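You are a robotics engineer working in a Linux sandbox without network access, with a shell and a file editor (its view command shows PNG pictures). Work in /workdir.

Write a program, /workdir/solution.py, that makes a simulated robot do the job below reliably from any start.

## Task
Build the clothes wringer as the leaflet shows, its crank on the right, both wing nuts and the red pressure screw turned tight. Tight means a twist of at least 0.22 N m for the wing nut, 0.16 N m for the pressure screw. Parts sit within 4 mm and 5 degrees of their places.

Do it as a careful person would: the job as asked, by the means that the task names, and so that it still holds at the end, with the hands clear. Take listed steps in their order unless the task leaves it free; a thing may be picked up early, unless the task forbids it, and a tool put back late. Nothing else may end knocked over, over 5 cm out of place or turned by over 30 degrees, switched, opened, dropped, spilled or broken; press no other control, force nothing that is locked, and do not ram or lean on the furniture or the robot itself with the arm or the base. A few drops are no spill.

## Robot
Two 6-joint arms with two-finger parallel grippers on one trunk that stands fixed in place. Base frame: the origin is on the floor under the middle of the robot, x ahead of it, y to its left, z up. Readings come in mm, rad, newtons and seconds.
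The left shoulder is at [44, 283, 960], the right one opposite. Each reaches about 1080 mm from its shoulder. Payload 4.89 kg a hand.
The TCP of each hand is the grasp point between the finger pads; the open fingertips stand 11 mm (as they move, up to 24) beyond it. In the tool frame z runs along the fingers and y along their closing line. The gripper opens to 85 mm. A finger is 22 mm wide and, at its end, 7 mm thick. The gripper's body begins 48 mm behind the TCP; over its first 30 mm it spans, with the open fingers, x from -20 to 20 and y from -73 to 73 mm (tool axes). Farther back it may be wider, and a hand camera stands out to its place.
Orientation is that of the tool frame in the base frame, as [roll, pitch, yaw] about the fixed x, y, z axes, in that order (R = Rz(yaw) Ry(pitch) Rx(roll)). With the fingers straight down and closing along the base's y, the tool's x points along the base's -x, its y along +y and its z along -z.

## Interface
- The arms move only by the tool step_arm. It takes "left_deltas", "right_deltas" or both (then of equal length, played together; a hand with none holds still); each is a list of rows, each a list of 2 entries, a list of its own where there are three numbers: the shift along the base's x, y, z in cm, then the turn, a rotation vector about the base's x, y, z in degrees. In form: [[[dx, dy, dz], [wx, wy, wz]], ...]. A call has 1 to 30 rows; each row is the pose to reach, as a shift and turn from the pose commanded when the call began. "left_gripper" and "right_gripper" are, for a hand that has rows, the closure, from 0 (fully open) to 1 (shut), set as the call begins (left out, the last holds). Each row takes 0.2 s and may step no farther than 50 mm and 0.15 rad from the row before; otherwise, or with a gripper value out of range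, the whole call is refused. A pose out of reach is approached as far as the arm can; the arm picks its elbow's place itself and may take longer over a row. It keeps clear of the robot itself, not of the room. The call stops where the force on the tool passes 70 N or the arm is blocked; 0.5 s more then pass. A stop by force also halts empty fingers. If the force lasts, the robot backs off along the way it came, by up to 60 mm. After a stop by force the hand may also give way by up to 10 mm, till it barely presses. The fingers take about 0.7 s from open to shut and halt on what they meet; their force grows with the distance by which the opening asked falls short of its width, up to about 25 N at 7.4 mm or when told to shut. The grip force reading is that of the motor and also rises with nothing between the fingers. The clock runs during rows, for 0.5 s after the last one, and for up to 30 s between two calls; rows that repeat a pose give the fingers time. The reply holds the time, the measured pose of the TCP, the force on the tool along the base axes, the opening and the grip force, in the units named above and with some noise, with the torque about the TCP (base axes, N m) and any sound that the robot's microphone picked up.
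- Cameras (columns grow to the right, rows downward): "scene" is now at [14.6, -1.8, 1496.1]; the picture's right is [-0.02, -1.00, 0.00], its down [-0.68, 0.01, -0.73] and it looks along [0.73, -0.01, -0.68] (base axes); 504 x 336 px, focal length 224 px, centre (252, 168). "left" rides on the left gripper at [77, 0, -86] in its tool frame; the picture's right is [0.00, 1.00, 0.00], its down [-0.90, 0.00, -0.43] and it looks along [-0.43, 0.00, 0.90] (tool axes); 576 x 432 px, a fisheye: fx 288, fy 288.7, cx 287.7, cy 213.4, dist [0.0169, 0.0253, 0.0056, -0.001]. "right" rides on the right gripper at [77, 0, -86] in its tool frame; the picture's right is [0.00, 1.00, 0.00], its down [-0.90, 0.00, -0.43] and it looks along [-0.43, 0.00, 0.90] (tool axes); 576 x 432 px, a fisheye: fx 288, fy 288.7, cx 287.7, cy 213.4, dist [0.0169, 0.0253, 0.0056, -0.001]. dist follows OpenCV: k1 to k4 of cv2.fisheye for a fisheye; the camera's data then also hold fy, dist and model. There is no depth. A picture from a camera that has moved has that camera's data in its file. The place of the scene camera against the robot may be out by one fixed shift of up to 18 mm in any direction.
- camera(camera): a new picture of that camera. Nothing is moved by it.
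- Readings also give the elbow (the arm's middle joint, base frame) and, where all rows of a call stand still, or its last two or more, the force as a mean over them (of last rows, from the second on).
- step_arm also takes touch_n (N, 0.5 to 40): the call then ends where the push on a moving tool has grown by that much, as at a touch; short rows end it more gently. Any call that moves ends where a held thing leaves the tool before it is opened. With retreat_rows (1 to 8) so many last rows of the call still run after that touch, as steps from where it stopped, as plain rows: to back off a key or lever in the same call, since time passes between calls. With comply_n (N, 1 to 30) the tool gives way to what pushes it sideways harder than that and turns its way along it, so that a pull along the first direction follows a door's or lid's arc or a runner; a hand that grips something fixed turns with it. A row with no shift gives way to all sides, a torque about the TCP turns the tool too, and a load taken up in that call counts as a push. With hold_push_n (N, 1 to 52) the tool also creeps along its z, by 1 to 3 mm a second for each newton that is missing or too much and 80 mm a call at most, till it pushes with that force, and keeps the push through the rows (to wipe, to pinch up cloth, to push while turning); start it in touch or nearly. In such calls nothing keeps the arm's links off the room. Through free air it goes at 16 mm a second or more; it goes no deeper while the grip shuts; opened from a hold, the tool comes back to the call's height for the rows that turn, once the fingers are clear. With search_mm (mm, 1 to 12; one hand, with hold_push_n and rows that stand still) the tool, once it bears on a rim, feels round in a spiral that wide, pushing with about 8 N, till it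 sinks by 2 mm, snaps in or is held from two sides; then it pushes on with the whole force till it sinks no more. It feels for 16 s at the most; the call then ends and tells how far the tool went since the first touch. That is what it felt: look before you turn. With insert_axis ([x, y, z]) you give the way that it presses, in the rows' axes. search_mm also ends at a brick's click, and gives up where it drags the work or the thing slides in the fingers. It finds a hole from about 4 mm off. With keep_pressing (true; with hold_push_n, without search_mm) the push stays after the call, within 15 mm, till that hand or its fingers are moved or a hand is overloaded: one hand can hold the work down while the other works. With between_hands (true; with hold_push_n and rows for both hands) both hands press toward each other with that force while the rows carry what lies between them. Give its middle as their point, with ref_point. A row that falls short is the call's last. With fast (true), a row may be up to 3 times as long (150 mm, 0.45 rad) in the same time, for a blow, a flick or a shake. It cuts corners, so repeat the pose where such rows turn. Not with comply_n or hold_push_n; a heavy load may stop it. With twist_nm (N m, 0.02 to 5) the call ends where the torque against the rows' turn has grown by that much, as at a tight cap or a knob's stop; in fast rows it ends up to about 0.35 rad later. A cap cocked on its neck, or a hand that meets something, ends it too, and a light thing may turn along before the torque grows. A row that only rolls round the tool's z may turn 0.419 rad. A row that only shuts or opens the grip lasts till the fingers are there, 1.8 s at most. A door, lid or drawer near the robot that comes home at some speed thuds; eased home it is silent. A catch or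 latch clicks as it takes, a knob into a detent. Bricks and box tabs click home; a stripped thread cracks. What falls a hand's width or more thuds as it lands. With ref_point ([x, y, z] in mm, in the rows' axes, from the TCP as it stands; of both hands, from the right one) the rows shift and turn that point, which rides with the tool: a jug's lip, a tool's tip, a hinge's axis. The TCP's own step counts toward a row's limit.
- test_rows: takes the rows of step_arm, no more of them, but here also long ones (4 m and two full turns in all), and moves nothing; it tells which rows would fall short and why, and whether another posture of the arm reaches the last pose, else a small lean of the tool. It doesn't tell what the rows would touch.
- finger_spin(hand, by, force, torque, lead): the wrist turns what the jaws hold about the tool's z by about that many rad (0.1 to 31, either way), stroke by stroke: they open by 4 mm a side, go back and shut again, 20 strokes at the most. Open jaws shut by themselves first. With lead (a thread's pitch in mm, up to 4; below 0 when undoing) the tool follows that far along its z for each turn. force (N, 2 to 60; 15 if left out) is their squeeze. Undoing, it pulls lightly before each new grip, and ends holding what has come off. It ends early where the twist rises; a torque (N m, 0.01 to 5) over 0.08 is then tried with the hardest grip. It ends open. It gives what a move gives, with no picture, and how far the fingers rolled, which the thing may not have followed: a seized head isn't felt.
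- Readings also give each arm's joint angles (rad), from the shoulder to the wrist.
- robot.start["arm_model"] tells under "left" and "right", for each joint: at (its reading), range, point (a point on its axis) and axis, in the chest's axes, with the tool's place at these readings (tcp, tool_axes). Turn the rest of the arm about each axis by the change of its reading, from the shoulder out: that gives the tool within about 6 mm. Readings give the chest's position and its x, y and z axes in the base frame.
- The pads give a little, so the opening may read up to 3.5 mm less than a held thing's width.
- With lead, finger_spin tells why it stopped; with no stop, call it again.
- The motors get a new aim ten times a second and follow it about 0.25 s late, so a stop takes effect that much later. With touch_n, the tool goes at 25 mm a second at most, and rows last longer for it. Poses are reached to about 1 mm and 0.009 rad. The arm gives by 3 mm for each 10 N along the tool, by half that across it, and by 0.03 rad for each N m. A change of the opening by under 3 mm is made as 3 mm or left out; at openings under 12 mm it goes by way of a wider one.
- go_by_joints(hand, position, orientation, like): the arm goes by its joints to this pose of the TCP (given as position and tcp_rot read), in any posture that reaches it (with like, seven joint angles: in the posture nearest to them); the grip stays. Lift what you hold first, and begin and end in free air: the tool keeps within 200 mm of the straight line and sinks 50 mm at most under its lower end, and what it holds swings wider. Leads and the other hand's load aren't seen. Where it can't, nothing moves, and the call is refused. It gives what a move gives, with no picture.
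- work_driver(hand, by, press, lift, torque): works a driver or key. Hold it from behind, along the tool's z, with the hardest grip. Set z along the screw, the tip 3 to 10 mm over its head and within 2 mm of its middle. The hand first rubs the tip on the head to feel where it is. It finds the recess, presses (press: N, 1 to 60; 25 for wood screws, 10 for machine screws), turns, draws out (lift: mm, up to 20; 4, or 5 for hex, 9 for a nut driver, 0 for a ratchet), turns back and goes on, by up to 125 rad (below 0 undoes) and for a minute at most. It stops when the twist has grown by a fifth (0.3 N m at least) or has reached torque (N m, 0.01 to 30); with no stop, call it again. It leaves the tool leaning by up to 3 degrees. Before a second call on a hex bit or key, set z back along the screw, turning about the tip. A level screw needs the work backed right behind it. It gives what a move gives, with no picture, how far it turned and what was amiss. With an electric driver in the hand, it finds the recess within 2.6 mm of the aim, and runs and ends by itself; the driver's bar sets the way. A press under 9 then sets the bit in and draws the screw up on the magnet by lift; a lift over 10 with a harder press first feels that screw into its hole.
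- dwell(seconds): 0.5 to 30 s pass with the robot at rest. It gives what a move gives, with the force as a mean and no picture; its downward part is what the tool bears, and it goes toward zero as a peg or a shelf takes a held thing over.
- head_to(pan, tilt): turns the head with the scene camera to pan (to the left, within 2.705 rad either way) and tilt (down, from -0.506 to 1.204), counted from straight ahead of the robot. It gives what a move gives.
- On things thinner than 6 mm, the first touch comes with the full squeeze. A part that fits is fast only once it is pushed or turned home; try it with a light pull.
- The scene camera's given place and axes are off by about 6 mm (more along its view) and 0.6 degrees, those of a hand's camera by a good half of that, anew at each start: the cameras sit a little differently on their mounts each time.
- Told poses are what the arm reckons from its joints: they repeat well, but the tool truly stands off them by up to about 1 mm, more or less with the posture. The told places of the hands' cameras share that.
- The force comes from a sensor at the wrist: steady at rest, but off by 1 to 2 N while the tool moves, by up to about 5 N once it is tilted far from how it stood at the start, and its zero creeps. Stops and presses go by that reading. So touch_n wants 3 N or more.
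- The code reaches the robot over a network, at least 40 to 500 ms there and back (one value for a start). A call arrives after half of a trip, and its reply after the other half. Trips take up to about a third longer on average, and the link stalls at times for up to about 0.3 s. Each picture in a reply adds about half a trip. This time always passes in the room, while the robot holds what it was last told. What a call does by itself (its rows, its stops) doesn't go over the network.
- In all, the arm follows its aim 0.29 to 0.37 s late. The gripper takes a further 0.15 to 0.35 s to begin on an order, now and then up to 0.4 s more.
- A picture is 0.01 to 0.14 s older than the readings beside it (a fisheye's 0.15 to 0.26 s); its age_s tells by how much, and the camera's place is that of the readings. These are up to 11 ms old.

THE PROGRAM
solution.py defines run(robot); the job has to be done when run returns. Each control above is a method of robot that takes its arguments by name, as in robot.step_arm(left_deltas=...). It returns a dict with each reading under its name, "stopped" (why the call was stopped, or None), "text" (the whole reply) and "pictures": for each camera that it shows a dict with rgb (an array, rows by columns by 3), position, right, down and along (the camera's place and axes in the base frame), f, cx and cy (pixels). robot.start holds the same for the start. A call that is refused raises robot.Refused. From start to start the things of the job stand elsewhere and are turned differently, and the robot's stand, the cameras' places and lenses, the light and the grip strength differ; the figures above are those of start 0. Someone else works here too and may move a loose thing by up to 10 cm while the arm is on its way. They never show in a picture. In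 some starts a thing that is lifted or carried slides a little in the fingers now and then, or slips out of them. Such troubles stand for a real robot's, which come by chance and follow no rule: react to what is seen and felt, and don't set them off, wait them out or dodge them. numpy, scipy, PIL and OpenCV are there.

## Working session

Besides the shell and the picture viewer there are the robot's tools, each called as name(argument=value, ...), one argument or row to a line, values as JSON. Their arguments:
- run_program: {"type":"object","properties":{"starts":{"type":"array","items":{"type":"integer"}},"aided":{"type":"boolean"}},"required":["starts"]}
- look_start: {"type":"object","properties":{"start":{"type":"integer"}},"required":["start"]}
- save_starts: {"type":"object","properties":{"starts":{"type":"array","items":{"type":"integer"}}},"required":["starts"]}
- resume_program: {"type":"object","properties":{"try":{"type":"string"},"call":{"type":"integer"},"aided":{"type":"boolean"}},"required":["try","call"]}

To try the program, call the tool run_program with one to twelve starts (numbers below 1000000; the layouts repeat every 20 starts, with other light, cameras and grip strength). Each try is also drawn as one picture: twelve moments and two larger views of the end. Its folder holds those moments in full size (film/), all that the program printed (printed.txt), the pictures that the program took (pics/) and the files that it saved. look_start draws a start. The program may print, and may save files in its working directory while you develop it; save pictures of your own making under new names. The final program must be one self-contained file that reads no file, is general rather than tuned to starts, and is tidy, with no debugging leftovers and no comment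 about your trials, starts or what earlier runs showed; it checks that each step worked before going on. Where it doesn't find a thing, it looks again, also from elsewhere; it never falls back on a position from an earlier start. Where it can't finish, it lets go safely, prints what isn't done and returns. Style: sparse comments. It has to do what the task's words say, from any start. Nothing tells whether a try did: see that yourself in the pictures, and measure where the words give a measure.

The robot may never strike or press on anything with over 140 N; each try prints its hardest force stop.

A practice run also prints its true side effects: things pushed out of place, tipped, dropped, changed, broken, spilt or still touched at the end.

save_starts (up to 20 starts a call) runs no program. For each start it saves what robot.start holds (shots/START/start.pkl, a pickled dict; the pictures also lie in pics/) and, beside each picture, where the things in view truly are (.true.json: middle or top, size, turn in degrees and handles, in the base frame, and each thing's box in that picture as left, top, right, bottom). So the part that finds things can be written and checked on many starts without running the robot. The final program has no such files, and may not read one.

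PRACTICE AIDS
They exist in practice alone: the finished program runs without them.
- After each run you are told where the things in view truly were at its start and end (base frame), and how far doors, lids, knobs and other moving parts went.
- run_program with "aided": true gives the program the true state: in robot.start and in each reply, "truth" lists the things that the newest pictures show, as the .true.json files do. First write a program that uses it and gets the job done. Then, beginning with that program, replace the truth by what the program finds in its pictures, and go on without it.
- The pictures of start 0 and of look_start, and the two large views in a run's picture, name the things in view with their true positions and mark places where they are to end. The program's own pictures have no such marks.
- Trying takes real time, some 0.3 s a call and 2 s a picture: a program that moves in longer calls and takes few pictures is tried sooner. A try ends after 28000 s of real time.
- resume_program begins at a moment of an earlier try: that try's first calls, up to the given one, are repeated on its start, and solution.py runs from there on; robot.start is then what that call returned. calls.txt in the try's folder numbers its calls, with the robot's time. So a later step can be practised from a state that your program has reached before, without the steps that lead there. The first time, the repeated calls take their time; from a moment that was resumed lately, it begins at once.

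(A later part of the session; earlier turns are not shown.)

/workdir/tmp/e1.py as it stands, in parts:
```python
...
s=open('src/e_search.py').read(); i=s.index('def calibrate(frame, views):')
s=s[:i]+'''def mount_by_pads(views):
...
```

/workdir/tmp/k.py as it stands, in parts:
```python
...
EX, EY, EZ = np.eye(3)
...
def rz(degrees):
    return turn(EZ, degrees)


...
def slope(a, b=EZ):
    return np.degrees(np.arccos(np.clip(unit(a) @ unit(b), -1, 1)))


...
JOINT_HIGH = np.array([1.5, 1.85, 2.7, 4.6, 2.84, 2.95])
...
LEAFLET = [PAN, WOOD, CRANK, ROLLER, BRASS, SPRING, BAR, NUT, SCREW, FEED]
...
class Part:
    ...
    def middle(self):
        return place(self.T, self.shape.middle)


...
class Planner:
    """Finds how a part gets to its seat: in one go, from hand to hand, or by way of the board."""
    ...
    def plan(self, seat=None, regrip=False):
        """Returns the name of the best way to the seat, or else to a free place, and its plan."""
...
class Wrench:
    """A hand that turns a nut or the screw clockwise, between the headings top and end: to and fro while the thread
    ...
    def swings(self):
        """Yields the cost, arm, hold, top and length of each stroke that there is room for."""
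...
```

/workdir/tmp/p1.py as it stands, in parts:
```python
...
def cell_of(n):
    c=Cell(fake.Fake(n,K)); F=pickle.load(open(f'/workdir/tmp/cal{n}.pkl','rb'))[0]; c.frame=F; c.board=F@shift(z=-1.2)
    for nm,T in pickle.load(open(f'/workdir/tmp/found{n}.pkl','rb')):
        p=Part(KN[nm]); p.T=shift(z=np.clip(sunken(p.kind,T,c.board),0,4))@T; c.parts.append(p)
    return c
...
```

```bash
cd /workdir && grep -l "blocked" runs/*/log.txt; ls runs/027_start78; sed -n 510,518p runs/027_start78/calls.txt | cut -c1-400; echo; sed -n 1168,1176p runs/027_start74/calls.txt | cut -c1-400; grep -n "TRUNK" src/*.py; grep -h "meet the robot's body" runs/02[3-7]*/log.txt | cut -c1-260 | sed 's/out of reach, approached as far as the arm can//' | head -50
```

```text
runs/021_start20/log.txt
runs/021_start26/log.txt
runs/021_start30/log.txt
runs/021_start31/log.txt
runs/021_start33/log.txt
runs/027_start74/log.txt
runs/027_start78/log.txt
calls.txt
film
film.png
log.txt
pics
printed.txt
shots.pkl
solution.py
states.pkl
510 1345.4 s step_arm
511 1345.7 s camera
512 1351.8 s step_arm
513 1352.2 s camera
514 1360.0 s step_arm
515 1363.8 s step_arm
516 1368.5 s step_arm
517 1372.5 s step_arm
518 1372.8 s camera

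1168 3080.6 s step_arm
1169 3080.9 s camera
1170 3086.4 s step_arm
1171 3086.8 s camera
1172 3094.9 s step_arm
1173 3099.9 s step_arm
1174 3103.9 s step_arm
1175 3108.2 s step_arm
1176 3108.5 s camera
src/b_shapes.py:94:TRUNK = Shape([box((-300, 50), (-90, 90), (0, 1600)), box((-300, 190), (-520, 520), (0, 860))], 2000)
src/f_cell.py:93:            return [(TRUNK, np.eye(4))]
src/f_cell.py:95:        return ([(shape, self.board) for shape in (TABLE, BOARD, FIXTURES, KEEP_OUT)] + [(TRUNK, np.eye(4))]
10 18s   short (left hand : row 10 (row 10: the arm would meet the robot's body; short by 3.0 mm and 0.035 rad)) (682.7 17.3 920.4) (0.7 0.9 1.1 98.3 147.0 -131.0)
343 672s   short (left hand : row 11 (row 11: the arm would meet the robot's body; short by 7.0 mm and 0.087 rad)) (771.5 -1.2 840.2) (0.6 1.1 1.1 137.9 145.2 -132.6)
21 40s   short (right hand : row 10 (row 10: the arm would meet the robot's body; short by 5.0 mm and 0.052 rad)) (734.6 -0.2 924.2) (0.6 1.0 0.9 93.2 147.2 -132.2)
10 18s   short (left hand : row 11 (row 11: the arm would meet the robot's body; short by 15.0 mm and 0.14 rad)) (684.0 16.8 919.9) (0.7 0.9 1.1 97.6 147.2 -131.1)
21 40s   short (right hand : row 10 (row 10: the arm would meet the robot's body; short by 5.0 mm and 0.052 rad)) (734.2 -0.1 924.3) (0.6 1.0 0.9 93.3 147.2 -132.7)
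1309 2919s   short (left hand : row 8 (row 8: the arm would meet the robot's body; short by 13.0 mm and 0.087 rad)) (708.5 -156.6 918.8) (0.8 1.2 0.6 97.7 147.0 -118.1)
1489 3584s   short (left hand : row 13 (row 13: the arm would meet the robot's body; short by 10.0 mm and 0.035 rad)) (670.2 -128.7 911.3) (0.8 1.0 1.3 171.8 146.7 -135.2)
137 318s   short (left hand : row 12 (row 12: the arm would meet the robot's body; short by 5.0 mm and 0.175 rad)) (766.6 18.6 892.3) (0.6 1.0 1.3 158.7 146.4 -119.0)
190 471s   short (left hand : row 14 (row 14: the arm would meet the robot's body; short by 6.0 mm and 0.07 rad)) (812.1 13.6 922.9) (0.6 1.0 1.0 130.3 145.5 -136.1)
318 811s   short (left hand : row 14 (row 14: the arm would meet the robot's body; short by 6.0 mm and 0.07 rad)) (809.6 12.8 924.2) (0.6 1.0 1.0 130.6 145.5 -135.9)
193 408s   short (right hand : row 14 (row 14: the arm would meet the robot's body; short by 8.0 mm and 0.087 rad)) (700.9 97.2 921.1) (0.8 1.0 0.9 107.2 146.4 -113.8)
196 424s   short (right hand : row 17 (row 17: the arm would meet the robot's body; short by 20.0 mm and 0.087 rad)) (696.1 88.0 936.4) (0.8 0.9 1.0 109.6 146.7 -123.4)
197 425s   short (right hand : row 2 (row 2: the arm would meet the robot's body; short by 7.0 mm and 0.07 rad)) (695.7 88.0 936.0) (0.8 0.9 1.0 110.9 146.7 -124.3)
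1799 3585s   short (right hand : row 11 (row 11: the arm would meet the robot's body; short by 7.0 mm and 0.087 rad)) (799.5 61.3 929.3) (0.7 1.1 0.7 116.2 146.3 -128.4)
140 364s   short (right hand : row 24 (row 24: the arm would meet the robot's body; short by 15.0 mm and 0.052 rad)) (790.1 -16.8 875.9) (0.6 1.2 0.6 85.3 150.2 -100.2)
856 2324s   short (left hand : row 18 (row 18: the arm would meet the robot's body; short by 29.0 mm and 0.07 rad)) (755.5 196.9 1109.8) (0.4 0.5 1.5 159.6 148.0 -98.0)
842 2008s   short (left hand : row 20 (row 20: the arm would meet the robot's body; short by 42.0 mm and 0.07 rad)) (730.5 57.2 1022.9) (0.6 0.7 1.5 170.3 147.4 -102.6)
21 48s   short (right hand : row 10 (row 10: the arm would meet the robot's body; short by 3.0 mm and 0.035 rad)) (736.2 2.0 927.2) (0.6 1.0 0.9 93.1 147.1 -133.5)
10 18s   short (left hand : row 11 (row 11: the arm would meet the robot's body; short by 16.0 mm and 0.14 rad)) (681.7 17.4 924.5) (0.7 0.9 1.1 96.9 147.3 -130.9)
347 869s   short (left hand : row 11 (row 11: the arm would meet the robot's body; short by 8.0 mm and 0.087 rad)) (771.8 -1.3 840.1) (0.6 1.1 1.1 137.9 145.4 -131.7)
```

```bash
cd /workdir && cat tmp/p1.py; grep -h "blocked" runs/021_start*/log.txt | cut -c1-200 | head; cat src/g_plan.py
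```

```text
import sys,time; sys.path[:0]=['/workdir/dev','/workdir/tmp']
from ds import *; import fake,k as K
KN={k.name:k for k in LEAFLET}
def cell_of(n):
    c=Cell(fake.Fake(n,K)); F=pickle.load(open(f'/workdir/tmp/cal{n}.pkl','rb'))[0]; c.frame=F; c.board=F@shift(z=-1.2)
    for nm,T in pickle.load(open(f'/workdir/tmp/found{n}.pkl','rb')):
        p=Part(KN[nm]); p.T=shift(z=np.clip(sunken(p.kind,T,c.board),0,4))@T; c.parts.append(p)
    return c
def desc(s): return '%s%.0f'%(s.arm.name[0],slope(s.tool[:3,2],-EZ))
if __name__=='__main__':
  only=[a for a in sys.argv[1:] if not a.isdigit()]
  for n in [int(a) for a in sys.argv[1:] if a.isdigit()]:
    c=cell_of(n); line=[]
    for kind in LEAFLET:
        ps=sorted([p for p in c.parts if p.kind is kind],key=lambda p:-p.middle[1])
        for p,seat in zip(ps,kind.seats):
            if not only or kind.name[:2] in only:
                t=time.time(); how,pl=Planner(c,p).plan(seat); t=time.time()-t
                line.append(kind.name[:2]+(':%s%.1f %s>%s'%(how[0].upper(),pl.cost,desc(pl.first),desc(pl.then) if how!='hand' else desc(pl.then[0])+desc(pl.then[1])) if pl else ':NONE')+(' %ds'%t if t>4 else ''))
            p.T=c.frame@seat
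    print(n,' | '.join(line),flush=True)
193 502s   reply step_arm stopped in row 5 (right hand): the arm was blocked (forearm on something outside); the commanded pose is now the measured one ()
193 502s setback stopped in row 5 (right hand): the arm was blocked (forearm on something outside); the commanded pose is now the measured one T193:(-8 -33 81)/-90.0 193:(-140 312 18)/172.0
215 474s   reply step_arm stopped in row 4 (right hand): the arm was blocked (forearm on something outside); the commanded pose is now the measured one ()
215 474s setback stopped in row 4 (right hand): the arm was blocked (forearm on something outside); the commanded pose is now the measured one T215:(3 28 138)/91.0 215:(-84 275 22)/1.0
235 522s   reply step_arm stopped in row 2 (right hand): the arm was blocked (forearm on something outside); the commanded pose is now the measured one ()
235 522s setback stopped in row 2 (right hand): the arm was blocked (forearm on something outside); the commanded pose is now the measured one T235:(6 31 154)/91.0 235:(-84 276 22)/1.0
196 502s   reply step_arm stopped in row 5 (right hand): the arm was blocked (forearm on something outside); the commanded pose is now the measured one ()
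196 502s setback stopped in row 5 (right hand): the arm was blocked (forearm on something outside); the commanded pose is now the measured one T196:(-12 -33 89)/-90.0 196:(-83 276 23)/1.0
227 598s   reply step_arm stopped in row 5 (right hand): the arm was blocked (forearm on something outside); the commanded pose is now the measured one ()
227 598s setback stopped in row 5 (right hand): the arm was blocked (forearm on something outside); the commanded pose is now the measured one T227:(-10 -31 83)/-90.0 227:(-81 278 23)/1.0


# ---------------------------------------------------------------- choosing grasps

Plan = namedtuple("Plan", "cost first then")
ROUGH_HAND = np.array([(0, 0, 5, 16), (0, 0, -50, 30), (0, 0, -105, 42), (0, 0, -170, 45),
                       (0, 0, -240, 50), (82, 0, -97, 22)])


def strung(T, offsets, step=14):
    """Poses from T along a run of offsets."""
    knots = np.vstack([np.zeros(3), offsets])
    points = [np.linspace(a, b, int(np.linalg.norm(b - a) / step) + 1, endpoint=False) for a, b in zip(knots, knots[1:])]
    return np.array([shift(*p) @ T for p in np.vstack(points + [knots[-1]])])


def cramped(room):
    return max(0, 5 - room) ** 2 / 8 if room > 0.9 else np.inf


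class Stop:
    """An arm with a part in its fingers at the pose at. The part comes or goes by the offsets in way, the open hand
    by those in back. bound is what it costs at the least."""

    def __init__(self, arm, grasp, shape, at, way, obstacles, bound, q, taking):
        self.arm, self.grasp, self.shape, self.at, self.way, self.obstacles = arm, grasp, shape, at, way, obstacles
        self.bound, self.q, self.taking, self.opening, self.back = bound, q, taking, None, None
        self.own = [(shape, at)]

    @property
    def tool(self):
        return self.at @ self.grasp.T

    def room(self, qs, width, more=()):
        if qs is None:
            return -np.inf
        return clearance(self.arm.linkage.spheres(qs, hand_spheres(round(width))), self.obstacles + list(more), 5).min()

    @cached_property
    def cost(self):
        width, along, best = self.grasp.width, self.arm.linkage.along, np.inf
        if self.room(self.q, width + 2) < 0.9:
            return best
        qs = along(strung(self.tool, self.way))
        loaded = self.room(qs, width)
        if loaded < 0.9:
            return best
        straight = -45 * self.tool[:3, 2]
        for back in ([self.way[-1][2] * EZ], [straight, straight + 30 * EZ]):
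            out = along(strung(self.tool, back))
            for gap in (8, 5, 3) if out is not None else ():
                extra = (8 - gap) ** 2 / (16 if self.taking else 80)
                if extra < best:
                    room = min(loaded, self.room(out, width + 2 * gap), self.room(out, width + 2 * gap, self.own) + 1)
                    if extra + cramped(room) < best:
                        best, self.opening, self.back = extra + cramped(room), width + 2 * gap, back
        return self.bound + best + strain(qs).max() - strain(self.q)


def cheapest(stops, limit=np.inf):
    best = None
    for stop in stops:
        if stop.bound >= limit:
            break
        if stop.cost < limit:
            best, limit = stop, stop.cost
    return best


class Planner:
    """Finds how a part gets to its seat: in one go, from hand to hand, or by way of the board."""

    def __init__(self, cell, part):
        self.cell, self.part, self.kind, self.obstacles = cell, part, part.kind, cell.obstacles(part)
        self.holder = next((arm for arm in cell.arms if arm.load is part), None)
        self.grasps = {arm: list(part.kind.grasps) for arm in cell.arms}
        self.ends, self.wedged = {}, None
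        if self.holder:
            held = Grasp(inv(self.holder.grip), self.holder.width, 0)
            if clearance(carried(held.T, hand_spheres(round(held.width) + 10)), [(part.shape, np.eye(4))])[0] < 0:
                self.wedged = held
            stop = Stop(self.holder, held, part.shape, part.T, None, [], 0, self.holder.q, True)
            self.grasps[self.holder].append(held)
            stop.cost, self.starts = 0, {(self.holder, id(held)): [stop]}
        else:
            rolls = range(0, 360, 15) if self.kind is ROLLER else [0]
            self.starts = self.stops([(part.T @ rx(roll), 0) for roll in rolls], self.lift(), True)

    def lift(self):
        x, y, z = place(inv(self.cell.frame), self.part.middle)
        return rises(max(55, 240 - z) if abs(x) < 40 and abs(y) < 140 else 55)

    def stops(self, poses, way, taking):
        """The stops within reach for the part at these poses, by arm and grasp, the cheapest first."""
        stops = {}
        for arm, grasps in self.grasps.items():
            tools = np.array([T for T, _ in poses])[:, None] @ np.array([grasp.T for grasp in grasps])
            qs = arm.linkage.joints(tools)
            bounds = np.array([[cost] for _, cost in poses]) + strain(qs) + self.cell.whims(len(grasps)) / 2
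            bounds[(tools[..., 2, 2] > 0.3) | ~arm.linkage.reaches(shift(*way[-1]) @ tools)] = np.nan
            for miss in self.part.misses:
                near = np.linalg.norm(tools[..., :3, 3] - miss[:3, 3], axis=-1) < 15
                alike = (tools[..., :3, 2] @ miss[:3, 2] > 0.97) & (np.abs(tools[..., :3, 1] @ miss[:3, 1]) > 0.9)
                bounds += 1.5 * (near & alike)
            obstacles = self.obstacles + [arm.other.parked]
            for i, k in zip(*np.unravel_index(np.argsort(bounds, None)[:np.isfinite(bounds).sum()], bounds.shape)):
                stop = Stop(arm, grasps[k], self.kind.shape, poses[i][0], way, obstacles, bounds[i, k], qs[i, k], taking)
                if grasps[k] is self.wedged:
                    stop.own, stop.bound = [], stop.bound + 3
                stops.setdefault((arm, id(grasps[k])), []).append(stop)
        return stops

    @staticmethod
    def direct(starts, ends, limit=9.0):
        bound = lambda key: starts[key][0].grasp.cost + starts[key][0].bound + ends[key][0].bound
        best = None
        for key in sorted(starts.keys() & ends.keys(), key=bound):
            own = starts[key][0].grasp.cost
            if bound(key) >= limit:
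                break
            first = cheapest(starts[key], limit - own - ends[key][0].bound)
            then = first and cheapest(ends[key], limit - own - first.cost)
            if then:
                cost = own + first.cost + then.cost + 0.15 * np.abs(first.q - then.q).max()
                if cost < limit:
                    best, limit = Plan(cost, first, then), cost - 0.2
        return best

    def by_handover(self, limit):
        """The plan's second entry is the pair of stops in the air."""
        best, tries = None, 0
        for giver in self.cell.arms:
            groups = [[stops for (arm, _), stops in table.items() if arm is who]
                      for table, who in ((self.starts, giver), (self.ends, giver.other))]
            groups = [sorted(group, key=lambda stops: stops[0].grasp.cost + stops[0].bound)[:700] for group in groups]
            if not all(groups):
                continue
            a, b = (carried([stops[0].grasp.T for stops in group], ROUGH_HAND) for group in groups)
            gaps = reduce(np.minimum, (cdist(a[:, i, :3], b[:, j, :3]) - a[0, i, 3] - b[0, j, 3]
                                       for i, j in np.ndindex(6, 6)))
            bounds = np.add.outer(*([stops[0].grasp.cost + stops[0].bound for stops in group] for group in groups))
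            bounds += np.where(gaps > 8, np.maximum(30 - gaps, 0) / 20, np.inf)
            chosen = lru_cache(None)(lambda side, k: cheapest(groups[side][k], 6))
            for i, j in zip(*np.unravel_index(np.argsort(bounds, None), bounds.shape)):
                if bounds[i, j] >= limit or tries > 400:
                    break
                first, last = chosen(0, i), chosen(0, i) and chosen(1, j)
                if last:
                    cost = bounds[i, j] + first.cost - groups[0][i][0].bound + last.cost - groups[1][j][0].bound
                    tries += cost < limit
                    meeting = cost < limit and self.meeting(first, last, limit - cost)
                    if meeting:
                        best, limit = Plan(cost + meeting[0], first, meeting[1:]), cost + meeting[0] - 0.5
        return best

    @cached_property
    def air(self):
        return np.array([self.cell.board @ shift(x, y, z) @ rz(yaw) @ rx(roll) @ shift(*-self.kind.painted.middle)
                         for x, y, z in box([-160], (-90, 0, 90), (110, 170, 250))
                         for yaw in range(0, 360, 30) for roll in range(0, 360, 30)])

    def meeting(self, first, last, limit):
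        """Where in the air the part can pass from the first stop's grasp to the last one's."""
        pair = first, last
        qs = [stop.arm.linkage.joints(self.air @ stop.grasp.T, -0.1) for stop in pair]
        costs = (sum(strain(q) + 0.1 * np.abs(q - stop.q).max(1) for q, stop in zip(qs, pair))
                 + (self.air[:, 2, 3] - self.air[:, 2, 3].min()) / 200 + self.cell.whims(len(self.air)))
        for k in np.argsort(costs)[:12]:
            if not costs[k] < limit:
                break
            at, stops, sweeps = self.air[k], [], []
            for stop, q in zip(pair, qs):
                stops.append(Stop(stop.arm, stop.grasp, stop.shape, at, None, [], 0, q[k], True))
                stops[-1].opening, stops[-1].back = stop.grasp.width + 16, [-60 * stops[-1].tool[:3, 2]]
                out = stop.arm.linkage.along(strung(stops[-1].tool, stops[-1].back, 35))
                if out is not None:
                    sweeps.append(stop.arm.linkage.spheres(out, hand_spheres(round(stops[-1].opening))))
            solid = self.obstacles + [(LAYER, self.cell.board)]
            if (len(sweeps) == 2 and clearance(carried(at, first.shape.spheres), solid, 20)[0] >= 20
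                    and all(clearance(sweep, solid).min() >= 15 and clearance(sweep, [(first.shape, at)], 2).min() > 1.5
                            and clearance(sweep, [(Cloud(other[0]), np.eye(4))], 7).min() >= 7
                            for sweep, other in zip(sweeps, sweeps[::-1]))):
                return costs[k], *stops
        return None

    def clearings(self, rests):
        """Poses on free places of the board for these attitudes and all headings, the handiest places first."""
        board, step = self.cell.board, 6
        xs, ys = np.arange(-240, 121, step), np.arange(-402, 403, step)
        grid = box(xs, ys, [5])
        spots, solid = place(board, grid), [(FIXTURES, board)] + self.cell.bodies(self.part)
        inland = np.min([grid[:, 0] - BOARD_FRONT, 105 - grid[:, 0], 390 - np.abs(grid[:, 1])], 0)
        room = np.minimum(clearance(np.c_[spots, np.zeros(len(spots))][:, None], solid, 45), 10 + 2 * inland)
        for rest, rank, yaw in itertools.product(rests, range(3), range(0, 360, 30)):
            R = rz(heading(board) + yaw) @ pose(R=rest[:3, :3])
            outline = place(rz(yaw) @ pose(R=rest[:3, :3]), self.kind.shape.points - self.kind.painted.middle)
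            cells = np.round(outline[:, :2] / step).astype(int)
            reach = np.abs(cells).max()
            kernel = np.zeros((2 * reach + 1,) * 2, np.uint8)
            kernel[tuple((cells + reach).T)] = 1
            free = cv2.erode(np.float32(room).reshape(len(xs), -1), kernel).ravel()
            costs = np.where(free > 10, -free / 12 + np.abs(spots[:, 1]) / 200 + spots[:, 0] / 150, np.inf)
            for _ in range(rank):
                costs[np.linalg.norm(spots - spots[costs.argmin()], axis=1) < 70] = np.inf
            if costs.min() < np.inf:
                yield resting(self.kind, R, spots[costs.argmin()], board)

    def by_board(self, limit, drop=0):
        """The plan's second entry is the stop that puts the part down."""
        best, count = None, 0
        rests = sorted(self.kind.rests[:self.kind.steady], key=lambda rest: slope(rest[2, :3]))
        rests = [rest @ twin for rest in rests for twin in (self.kind.twins if slope(rest[2, :3]) > 1 else UPRIGHT)]
        for at in self.clearings(rests):
            stops = self.stops([(at, 0)], rises(55), True)
            drops = self.stops([(at, 0), (shift(z=drop) @ at, 1)], rises(55), False) if drop else stops
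            first = self.direct(self.starts, drops, limit)
            onward = first and self.direct(stops, self.ends, limit - first.cost)
            cost = first.cost + (onward.cost if onward else 9 + slope(at[:3, 2]) / 45) if first else np.inf
            if cost < limit:
                best, limit = Plan(cost, first.first, first.then), cost - 0.3
            count += best is not None
            if count > 14 and limit < 9:
                break
        return best

    def aside(self):
        """Only takes the part to a free place, if need be with a rough grasp and in the attitude that it has."""
        best = None
        if self.holder:
            self.grasps = {self.holder: self.grasps[self.holder][-1:]}
        else:
            self.grasps = dict.fromkeys(self.cell.arms, self.kind.grasps + list(snatches(self.kind.shape, self.part.T)))
            self.starts = self.stops([(self.part.T, 0)], self.lift(), True)
            best = self.by_board(16, 3)
            if best:
                return best
        for at in self.clearings([rz(-heading(self.part.T)) @ self.part.T]):
            stops = self.stops([(shift(z=z) @ at, z / 8) for z in (0, 4, 9, 18)], rises(55), False)
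            best = self.direct(self.starts, stops, best.cost - 0.3 if best else 16) or best
        return best

    def poke(self, at):
        """The stop at which shut fingers stand 2 mm over the spot where the part is pressed home."""
        self.grasps = dict.fromkeys(self.cell.arms, [
            Grasp(shift(*self.kind.spot) @ shift(z=2) @ rz(yaw) @ tiptoe(lean, 0) @ rz(flip), 0, 0)
            for yaw in range(0, 360, 15) for lean in (15, 30, 45) for flip in (0, 180)])
        stops = [stops[0] for stops in self.stops([(at, 0)], rises(35), False).values()]
        return cheapest(sorted(stops, key=lambda stop: stop.bound))

    def plan(self, seat=None, regrip=False):
        """Returns the name of the best way to the seat, or else to a free place, and its plan."""
        if seat is None:
            return "aside", self.aside()
        stances = [(self.cell.frame @ seat @ T, cost) for T, cost in self.kind.stances]
        self.ends = self.stops(stances, self.kind.way @ self.cell.frame[:3, :3].T, False)
        how, best = "seat", None if regrip else self.direct(self.starts, self.ends)
        ways = [("hand", self.by_handover)] * self.kind.long + [("board", self.by_board)]
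        for name, way in ways:
            limit = best.cost - 3 if best else 16
            better = limit > 2 and way(limit)
            if better:
                how, best = name, better
            if best:
                return how, best
        return "aside", self.aside()
```

```bash
cd /workdir && export OMP_NUM_THREADS=1 OPENBLAS_NUM_THREADS=1 && cp -r src tmp/src_ctx11 && cat > tmp/p1b.py <<'E'
import sys; sys.path[:0]=['/workdir/tmp']
from p1 import *
lim=float(sys.argv[1]); JOINT_HIGH[4]=lim
def q5(s): return np.degrees(s.q[4])
for n in range(20):
    try: c=cell_of(n)
    except FileNotFoundError: continue
    line=[]; tot=0
    for kind in LEAFLET:
        ps=sorted([p for p in c.parts if p.kind is kind],key=lambda p:-p.middle[1])
        for p,seat in zip(ps,kind.seats):
            how,pl=Planner(c,p).plan(seat)
            if pl:
                ss=[pl.first]+(list(pl.then) if how=='hand' else [pl.then]); m=max(map(q5,ss)); tot+=pl.cost
                line.append(kind.name[:2]+':%s%.1f'%(how[0].upper(),pl.cost)+('[%d]'%m if m>144 else ''))
            else: line.append(kind.name[:2]+':NONE')
            p.T=c.frame@seat
    print(n,' '.join(line),'= %.1f'%tot,flush=True)
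E
(timeout 560 python3 tmp/p1b.py 2.84 > tmp/q284.txt 2>&1 &) ; timeout 560 python3 tmp/p1b.py 2.52 > tmp/q252.txt 2>&1; sleep 3; paste -d'\n' tmp/q284.txt tmp/q252.txt
```

```text
0 dr:S1.2 wo:S2.7 wo:S1.8 cr:S0.7 pl:S0.2 br:S2.4 br:S2.5 le:S0.5 to:S1.4 wi:S2.9 wi:S2.9 pr:S1.8 fe:H3.0 = 23.8
0 dr:S1.2 wo:S2.7 wo:S1.8 cr:S0.7 pl:S0.3 br:S2.4 br:S2.5 le:S0.5 to:S1.6 wi:S3.0 wi:S2.9 pr:S1.8 fe:H3.3 = 24.6
1 dr:S1.9 wo:S3.4 wo:S2.2 cr:S0.7 pl:S1.2 br:B4.4 br:S2.3 le:S2.4 to:S3.8 wi:S2.7 wi:B5.9 pr:S2.0 fe:H3.0 = 35.8
1 dr:S1.9 wo:S3.4 wo:S2.2 cr:S0.7 pl:S1.2 br:B4.4 br:S2.3 le:S2.4 to:S3.8 wi:S2.7 wi:B5.9 pr:S2.0 fe:H3.0 = 35.9
2 dr:S1.1 wo:S2.3 wo:S1.2 cr:S0.7 pl:S0.2 br:S2.2 br:S2.1 le:S0.3 to:S0.2 wi:S2.7 wi:B3.4 pr:S1.9 fe:H2.6 = 20.8
2 dr:S1.1 wo:S2.3 wo:S1.1 cr:S0.5 pl:S0.2 br:S2.2 br:S2.2 le:S0.3 to:S0.2 wi:S2.7 wi:B3.3 pr:S1.9 fe:H2.6 = 20.6
3 dr:S1.0 wo:S1.2 wo:S2.5 cr:S0.7 pl:S0.3 br:S2.3 br:S2.0 le:S0.7 to:S1.4 wi:S2.9 wi:S3.3 pr:S1.7 fe:H2.9 = 22.8
3 dr:S1.0 wo:S1.2 wo:S2.5 cr:S0.7 pl:S0.2 br:S2.3 br:S2.0 le:S0.7 to:S1.4 wi:S2.9 wi:S3.3 pr:S1.7 fe:H2.9 = 22.8
4 dr:H4.8 wo:S1.6 wo:S1.5 cr:S0.7 pl:S1.5 br:S2.2 br:S2.5 le:S2.3 to:H2.9 wi:B3.3 wi:S2.7 pr:S2.4 fe:S3.9 = 32.2
4 dr:H4.8 wo:S1.6 wo:S1.5 cr:S0.7 pl:S1.5 br:S2.2 br:S2.5 le:S2.3 to:H2.9 wi:B3.3 wi:S2.7 pr:S2.3 fe:S3.9 = 32.2
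5 dr:H5.0 wo:S1.5 wo:S2.7 cr:S0.7 pl:S4.6 br:S2.5 br:S2.5 le:S3.4 to:H3.8 wi:S2.9 wi:S1.9 pr:S4.5 fe:H3.2 = 39.4
5 dr:H5.0 wo:S1.5 wo:S2.7 cr:S0.7 pl:S4.6 br:S2.5 br:S2.5 le:S3.4 to:H3.7 wi:S2.9 wi:S2.0 pr:S4.5 fe:H3.2 = 39.4
6 dr:S1.2 wo:S1.5 wo:S1.5 cr:S0.7 pl:S0.2 br:S2.3 br:S2.6 le:S0.7 to:S1.2 wi:B3.7 wi:S2.8 pr:S1.9 fe:H3.1 = 23.5
6 dr:S1.2 wo:S1.5 wo:S1.5 cr:S0.7 pl:S0.2 br:S2.3 br:S2.5 le:S0.7 to:S1.4 wi:B3.7 wi:S2.8 pr:S2.0 fe:H3.2 = 23.7
7 dr:S1.6 wo:S1.6 wo:S1.2[146] cr:S0.6 pl:S0.6 br:S2.3 br:B3.3 le:S1.9 to:S3.2 wi:S2.9 wi:S4.7 pr:A3.3 fe:H3.0 = 30.1
7 dr:S1.6 wo:S1.6 wo:S1.2 cr:S0.6 pl:S0.7 br:S2.3 br:B3.3 le:S1.9 to:S3.2 wi:S2.9 wi:S4.7 pr:A3.3 fe:H3.0 = 30.2
8 dr:S2.7 wo:S1.6 wo:S1.5 cr:S0.7 pl:S1.2 br:S2.3 br:S2.3 le:S3.0 to:S4.9 wi:S1.6 wi:S2.9 pr:S6.2 fe:H3.2 = 34.1
8 dr:S2.7 wo:S1.6 wo:S1.5 cr:S0.7 pl:S1.2 br:S2.3 br:S2.3 le:S3.0 to:S4.9 wi:S1.6 wi:S2.9 pr:S6.2 fe:H3.2 = 34.0
9 dr:S1.1 wo:S2.5 wo:S1.5 cr:S0.7 pl:S0.8 br:S2.3 br:S2.0 le:S0.4 to:S0.2 wi:S3.3 wi:B4.4 pr:S1.3 fe:H3.2 = 23.9
9 dr:S1.1 wo:S2.4 wo:S1.5 cr:S0.7 pl:S0.8 br:S2.4 br:S2.0 le:S0.4 to:S0.2 wi:S3.3 wi:B4.5 pr:S1.5 fe:H3.1 = 23.8
10 dr:S1.6 wo:S1.9 wo:S1.5 cr:S1.5 pl:S0.5 br:S2.4 br:S2.5 le:S2.1 to:S2.9 wi:S3.0 wi:B3.6 pr:B5.8 fe:H3.0[145] = 32.2
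10 dr:S1.6 wo:S1.9 wo:S1.5 cr:S1.5 pl:S0.5 br:S2.4 br:S2.5 le:S2.1 to:S2.9 wi:S3.0 wi:B3.3 pr:B5.8 fe:H3.0 = 31.9
11 dr:S1.7 wo:S1.2[146] wo:S2.6 cr:S0.7 pl:S1.3 br:S2.2 br:S2.3 le:S2.7 to:S4.6 wi:S2.8 wi:S3.0 pr:S1.8 fe:H2.9 = 29.8
11 dr:S1.7 wo:S1.5 wo:S2.6 cr:S0.7 pl:S1.3 br:S2.2 br:S2.3 le:S2.7 to:S4.6 wi:S2.8 wi:S3.0 pr:S1.8 fe:H2.9 = 30.1
12 dr:S1.1 wo:S1.3 wo:S1.2 cr:S0.5 pl:S0.2 br:S3.9 br:S2.0 le:S0.6 to:S0.5 wi:B3.5 wi:S2.8 pr:S3.3 fe:H3.1 = 24.0
12 dr:S1.1 wo:S1.3 wo:S1.2 cr:S0.5 pl:S0.2 br:S3.9 br:S2.0 le:S0.6 to:S0.5 wi:B3.5 wi:S2.8 pr:S3.3 fe:H3.1 = 24.0
13 dr:S1.4 wo:S1.6 wo:S1.6 cr:S0.7 pl:S0.5 br:S2.3 br:S2.1 le:S1.2 to:S1.7 wi:S3.8 wi:B5.5 pr:B5.1[147] fe:H3.3 = 30.8
13 dr:S1.4 wo:S1.6 wo:S1.6 cr:S0.7 pl:S0.5 br:S2.3 br:S2.1 le:S1.2 to:S1.7 wi:S3.8 wi:B5.5 pr:B5.0 fe:H3.3 = 30.7
14 dr:S1.1 wo:S1.1 wo:S2.4 cr:S1.3 pl:S0.3 br:S2.3 br:S2.2 le:S0.6 to:S0.6 wi:S3.1[147] wi:B3.6 pr:S3.1 fe:H3.5 = 25.2
14 dr:S1.1 wo:S1.1 wo:S2.4 cr:S1.3 pl:S0.3 br:S2.3 br:S2.2 le:S0.6 to:S0.6 wi:S3.2 wi:B3.6 pr:S3.0 fe:H3.5 = 25.1
15 dr:S1.1 wo:S1.1 wo:S1.6 cr:S0.5 pl:S0.2 br:S2.5 br:S2.0 le:S0.4 to:S0.2 wi:S4.3 wi:S1.3 pr:S2.3 fe:H3.5 = 21.1
15 dr:S1.1 wo:S1.1 wo:S1.6 cr:S0.7 pl:S0.2 br:S2.5 br:S2.0 le:S0.6 to:S0.2 wi:S4.3 wi:S1.1 pr:S2.3 fe:H3.5 = 21.2
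16 dr:S1.1 wo:S1.6 wo:S1.4 cr:S0.7 pl:S0.2 br:S2.4 br:S3.0 le:S0.9 to:S0.6 wi:B3.5 wi:S5.0 pr:S3.0 fe:H3.0 = 26.3
16 dr:S1.1 wo:S1.6 wo:S1.4 cr:S0.7 pl:S0.2 br:S2.4 br:S3.0 le:S0.9 to:S0.6 wi:B3.4 wi:S5.0 pr:S3.0 fe:H3.0 = 26.2
17 dr:S1.1 wo:S2.6 wo:S1.8 cr:S0.7 pl:S0.6 br:B4.3[146] br:S2.2 le:S0.4 to:S0.9 wi:S2.7 wi:S2.8 pr:S2.5 fe:H3.2 = 25.9
17 dr:S1.1 wo:S2.5 wo:S1.8 cr:S0.7 pl:S0.7 br:B4.8 br:S2.2 le:S0.4 to:S0.9 wi:S2.7 wi:S2.8 pr:S2.5 fe:H3.3 = 26.4
18 dr:S1.1 wo:S1.5 wo:S1.9 cr:S0.7 pl:S0.3 br:S2.3 br:S2.1 le:S0.7 to:S0.7 wi:S3.0 wi:B3.4 pr:S2.1 fe:H3.0 = 22.7
18 dr:S1.1 wo:S1.4 wo:S1.9 cr:S0.7 pl:S0.2 br:S2.3 br:S2.1 le:S0.7 to:S0.7 wi:S3.0 wi:B3.5 pr:S2.1 fe:H3.0 = 22.6

19 dr:S3.3 wo:S1.8 wo:S2.3 cr:S0.7 pl:S1.4 br:S2.5 br:S2.4 le:S2.2 to:S4.7 wi:S3.7 wi:A4.7 pr:S4.6 fe:H2.6 = 36.9
```

```bash
cd /workdir && awk '($1>=1772 && $1<=1850)' runs/027_start85/log.txt | cut -c1-260; echo; awk '($1>=1440 && $1<=1490)' runs/027_start90/log.txt | cut -c1-260; grep -h "stretched" runs/02[3-6]*/log.txt | cut -c1-260 | sed 's/out of reach, approached as far as the arm can//'
```

```text
1772 3827s wings 0.55 194.08 (0.0 0.3 -10.0 0.7 -0.4 105.6) #83 T1772:(-5 -2 199)/103.0
1772 3827s swing 3.13 right 45.00 -285.00 52.50 28.75 True
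1776 3838s wings 0.56 200.23 (0.4 -0.6 -9.3 -0.5 0.9 103.1) #84 T1776:(-5 -2 199)/103.0
1780 3848s   shut 20.30 (5.3 1.2 14.5) 0.81
1782 3851s    loads (1.0 1.0 1.1)
1783 3854s   short (right hand out of reach, approached as far as the arm can: row 1 (row 1: the arm is stretched; short by 0.0 mm and 0.052 rad)) (979.0 -151.8 990.9) (-0.0 1.1 0.5 101.9 45.4 -75.5)
1795 3883s frame anew 0.61 (-0.1 -0.0 -0.6 0.1 0.0 -0.0)
1795 3883s setback a pose was out of reach T1795:(-5 -2 199)/103.0
1796 3892s swing 2.98 right 45.00 -285.00 52.50 26.20 True
1800 3902s wings 0.53 200.66 (0.5 -0.4 -8.9 -0.6 0.9 102.5) #85 T1800:(-5 -2 199)/103.0
1804 3912s   shut 23.20 (7.7 1.1 12.8) 1.10
1806 3915s    loads (1.3 1.3 1.3)
1807 3918s   short (right hand out of reach, approached as far as the arm can: row 1 (row 1: the arm is stretched; short by 0.0 mm and 0.07 rad)) (978.8 -151.3 990.4) (-0.0 1.1 0.4 100.6 45.2 -76.7)
1819 3948s frame anew 0.61 (-0.0 0.2 1.5 0.1 0.0 -0.0)
1819 3948s setback a pose was out of reach T1819:(-5 -2 199)/103.0
1820 3960s swing 3.09 right 45.00 -285.00 52.50 25.61 True
1824 3971s wings 0.54 204.31 (0.5 -0.1 -10.2 -0.3 0.7 103.8) #86 T1824:(-5 -2 199)/103.0
1828 3980s   shut 19.50 (3.0 0.5 13.4) 0.76
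1830 3983s    loads (0.9 0.9 1.0)
1833 3988s    loads (0.2 0.2 0.2)
1833 3988s   probe 0.73
1845 4016s frame anew 0.58 (-0.1 -0.2 -0.3 -0.1 -0.1 -0.1)
1849 4029s wings 0.52 192.77 (-0.0 -0.0 -10.3 -0.0 -0.1 105.1) #87 T1849:(-5 -2 199)/103.0
1849 4029s crank 1849 (-5 -29 810)/0/12 plain (2 0 873)/0/78
1849 4029s === step 12 feed board

1442 3265s wings 0.56 194.15 (-0.4 0.3 -10.0 0.7 -0.3 118.0) #81 T1442:(0 -2 199)/118.0
1442 3265s swing 5.47 right 60.00 -292.50 52.50 51.33 True
1447 3281s wings 0.53 167.40 (0.7 -0.2 -9.5 0.1 -0.4 117.9) #82 T1447:(0 -2 199)/118.0
1451 3291s   shut 34.00 (3.3 -4.0 0.6) 1.10
1453 3293s    loads (0.9 0.9 0.9)
1454 3295s   short (right hand out of reach, approached as far as the arm can: row 1 (row 1: the arm is stretched; short by 0.0 mm and 0.052 rad)) (936.9 90.9 979.7) (0.2 1.2 0.6 145.0 41.8 -38.3)
1466 3325s frame anew 0.63 (-0.2 0.3 -0.6 0.1 0.0 -0.1)
1466 3325s setback a pose was out of reach T1466:(0 -2 199)/106.0
1467 3337s swing 5.47 right 60.00 -292.50 52.50 51.20 True
1471 3349s wings 0.52 173.91 (0.5 -0.3 -8.8 -0.1 -0.5 106.4) #83 T1471:(0 -2 199)/106.0
1475 3358s   shut 34.90 (4.9 -3.5 -0.3) 1.21
1477 3360s    loads (1.0 1.0 1.0)
1480 3364s    loads (-0.2 -0.2 -0.2)
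1480 3364s   probe 1.22
```

```bash
cd /workdir && export OMP_NUM_THREADS=1 OPENBLAS_NUM_THREADS=1 && cat > tmp/p1c.py <<'E'
import sys; sys.path[:0]=['/workdir/tmp']
from p1 import *
lim=float(sys.argv[1]); JOINT_HIGH[4]=lim
for n in range(20):
    c=cell_of(n); line=[]
    for kind in LEAFLET:
        ps=sorted([p for p in c.parts if p.kind is kind],key=lambda p:-p.middle[1])
        for p,seat in zip(ps,kind.seats):
            p.T=c.frame@seat; p.seat=seat
            if kind.thread:
                w=Wrench(c,p); a='%s%.0f/%.0f'%(w.arm.name[0],slope(w.hold[:3,2],-EZ),w.length); c0=min(s[0] for s in w.swings())
                p.stiff=True; cs=[]
                for yaw in range(0,180,30):
                    p.T=c.frame@seat@rz(yaw); cs.append(min((s[0] for s in w.swings()),default=99))
                line.append('%s %.1f stiff max %.1f'%(a,c0,max(cs)))
    print(n,' | '.join(line),flush=True)
E
(timeout 560 python3 tmp/p1c.py 2.84 > tmp/q284.txt 2>&1 &) ; timeout 560 python3 tmp/p1c.py 2.52 > tmp/q252.txt 2>&1; sleep 8; paste -d'\n' tmp/q284.txt tmp/q252.txt
```

```text
0 l0/180 0.8 stiff max 2.0 | r0/180 0.8 stiff max 2.0 | l15/90 1.3 stiff max 2.2
0 l0/180 0.8 stiff max 2.0 | r0/180 0.8 stiff max 2.0 | l15/90 1.3 stiff max 2.2
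1 l30/90 1.4 stiff max 3.7 | r30/90 1.5 stiff max 6.0 | r45/90 1.5 stiff max 4.4
1 l30/90 1.4 stiff max 3.7 | r30/90 1.5 stiff max 6.0 | r45/90 1.5 stiff max 4.4
2 l0/180 0.8 stiff max 2.0 | r0/180 0.8 stiff max 2.0 | l0/180 0.8 stiff max 2.0
2 l0/180 0.8 stiff max 2.0 | r0/180 0.8 stiff max 2.0 | l0/180 0.8 stiff max 2.0
3 l0/180 0.8 stiff max 2.0 | r15/90 1.3 stiff max 3.3 | l15/90 1.3 stiff max 2.2
3 l0/180 0.8 stiff max 2.0 | r15/90 1.3 stiff max 3.3 | l15/90 1.3 stiff max 2.2
4 l30/90 1.4 stiff max 4.1 | r30/90 1.4 stiff max 6.3 | r45/90 1.5 stiff max 5.4
4 l30/90 1.4 stiff max 4.1 | r30/90 1.4 stiff max 6.3 | r45/90 1.5 stiff max 5.4
5 r60/90 1.7 stiff max 6.8 | r45/90 1.5 stiff max 7.0 | r45/90 1.5 stiff max 8.3
5 r60/90 1.7 stiff max 6.8 | r45/90 1.5 stiff max 7.0 | r45/90 1.5 stiff max 8.3
6 l0/180 0.8 stiff max 2.0 | r0/180 0.8 stiff max 2.0 | l15/90 1.3 stiff max 2.3
6 l0/180 0.8 stiff max 2.0 | r0/180 0.8 stiff max 2.0 | l15/90 1.3 stiff max 2.3
7 l15/90 1.3 stiff max 4.2 | l45/90 1.5 stiff max 5.2 | l30/90 1.4 stiff max 5.5
7 l15/90 1.3 stiff max 4.2 | l45/90 1.5 stiff max 5.2 | l30/90 1.4 stiff max 5.5
8 l30/90 1.4 stiff max 4.8 | r45/90 1.6 stiff max 6.3 | l45/90 1.5 stiff max 5.6
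8 l30/90 1.4 stiff max 4.8 | r45/90 1.6 stiff max 6.3 | l45/90 1.5 stiff max 5.6
9 l0/180 0.8 stiff max 2.0 | r0/180 0.8 stiff max 2.0 | r0/180 0.8 stiff max 2.0
9 l0/180 0.8 stiff max 2.0 | r0/180 0.8 stiff max 2.0 | r0/180 0.8 stiff max 2.0
10 l15/90 1.3 stiff max 4.5 | r60/90 1.6 stiff max 4.7 | l30/90 1.4 stiff max 5.7
10 l15/90 1.3 stiff max 4.5 | r60/90 1.6 stiff max 4.7 | l30/90 1.4 stiff max 5.7
11 l15/90 1.4 stiff max 3.9 | r45/90 1.5 stiff max 6.0 | l45/90 1.5 stiff max 4.9
11 l15/90 1.4 stiff max 3.9 | r45/90 1.5 stiff max 6.0 | l45/90 1.5 stiff max 4.9
12 l0/180 0.8 stiff max 2.0 | r15/90 1.3 stiff max 3.5 | l0/180 0.8 stiff max 2.0
12 l0/180 0.8 stiff max 2.0 | r15/90 1.3 stiff max 3.5 | l0/180 0.8 stiff max 2.0
13 l15/90 1.3 stiff max 3.4 | r15/90 1.3 stiff max 4.4 | l30/90 1.4 stiff max 3.5
13 l15/90 1.3 stiff max 3.4 | r15/90 1.3 stiff max 4.4 | l30/90 1.4 stiff max 3.5
14 l0/180 0.8 stiff max 2.0 | r0/180 0.8 stiff max 2.0 | r15/90 1.3 stiff max 2.3
14 l0/180 0.8 stiff max 2.0 | r0/180 0.8 stiff max 2.0 | r15/90 1.3 stiff max 2.3
15 l0/180 0.8 stiff max 2.0 | r0/180 0.8 stiff max 2.0 | l0/180 0.8 stiff max 2.0
15 l0/180 0.8 stiff max 2.0 | r0/180 0.8 stiff max 2.0 | l0/180 0.8 stiff max 2.0
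16 l0/180 0.8 stiff max 2.0 | r0/180 0.8 stiff max 2.0 | r15/90 1.3 stiff max 2.2
16 l0/180 0.8 stiff max 2.0 | r0/180 0.8 stiff max 2.0 | r15/90 1.3 stiff max 2.2
17 l0/180 0.9 stiff max 2.1 | r0/180 0.8 stiff max 2.0 | r0/180 0.9 stiff max 2.1
17 l0/180 0.9 stiff max 2.1 | r0/180 0.8 stiff max 2.0 | r0/180 0.9 stiff max 2.1
18 l0/180 0.8 stiff max 2.0 | r15/90 1.3 stiff max 3.4 | l15/90 1.3 stiff max 2.3
18 l0/180 0.8 stiff max 2.0 | r15/90 1.3 stiff max 3.4 | l15/90 1.3 stiff max 2.3
19 l30/90 1.4 stiff max 3.7 | r30/90 1.4 stiff max 5.9 | l45/90 1.5 stiff max 4.2
19 l30/90 1.4 stiff max 3.7 | r30/90 1.4 stiff max 5.9 | l45/90 1.5 stiff max 4.2
19 dr:S3.3 wo:S1.8 wo:S2.3 cr:S0.7 pl:S1.5 br:S2.5 br:S2.4 le:S2.2 to:S4.7 wi:S3.7 wi:A4.7 pr:S4.6 fe:H2.6 = 37.0
```

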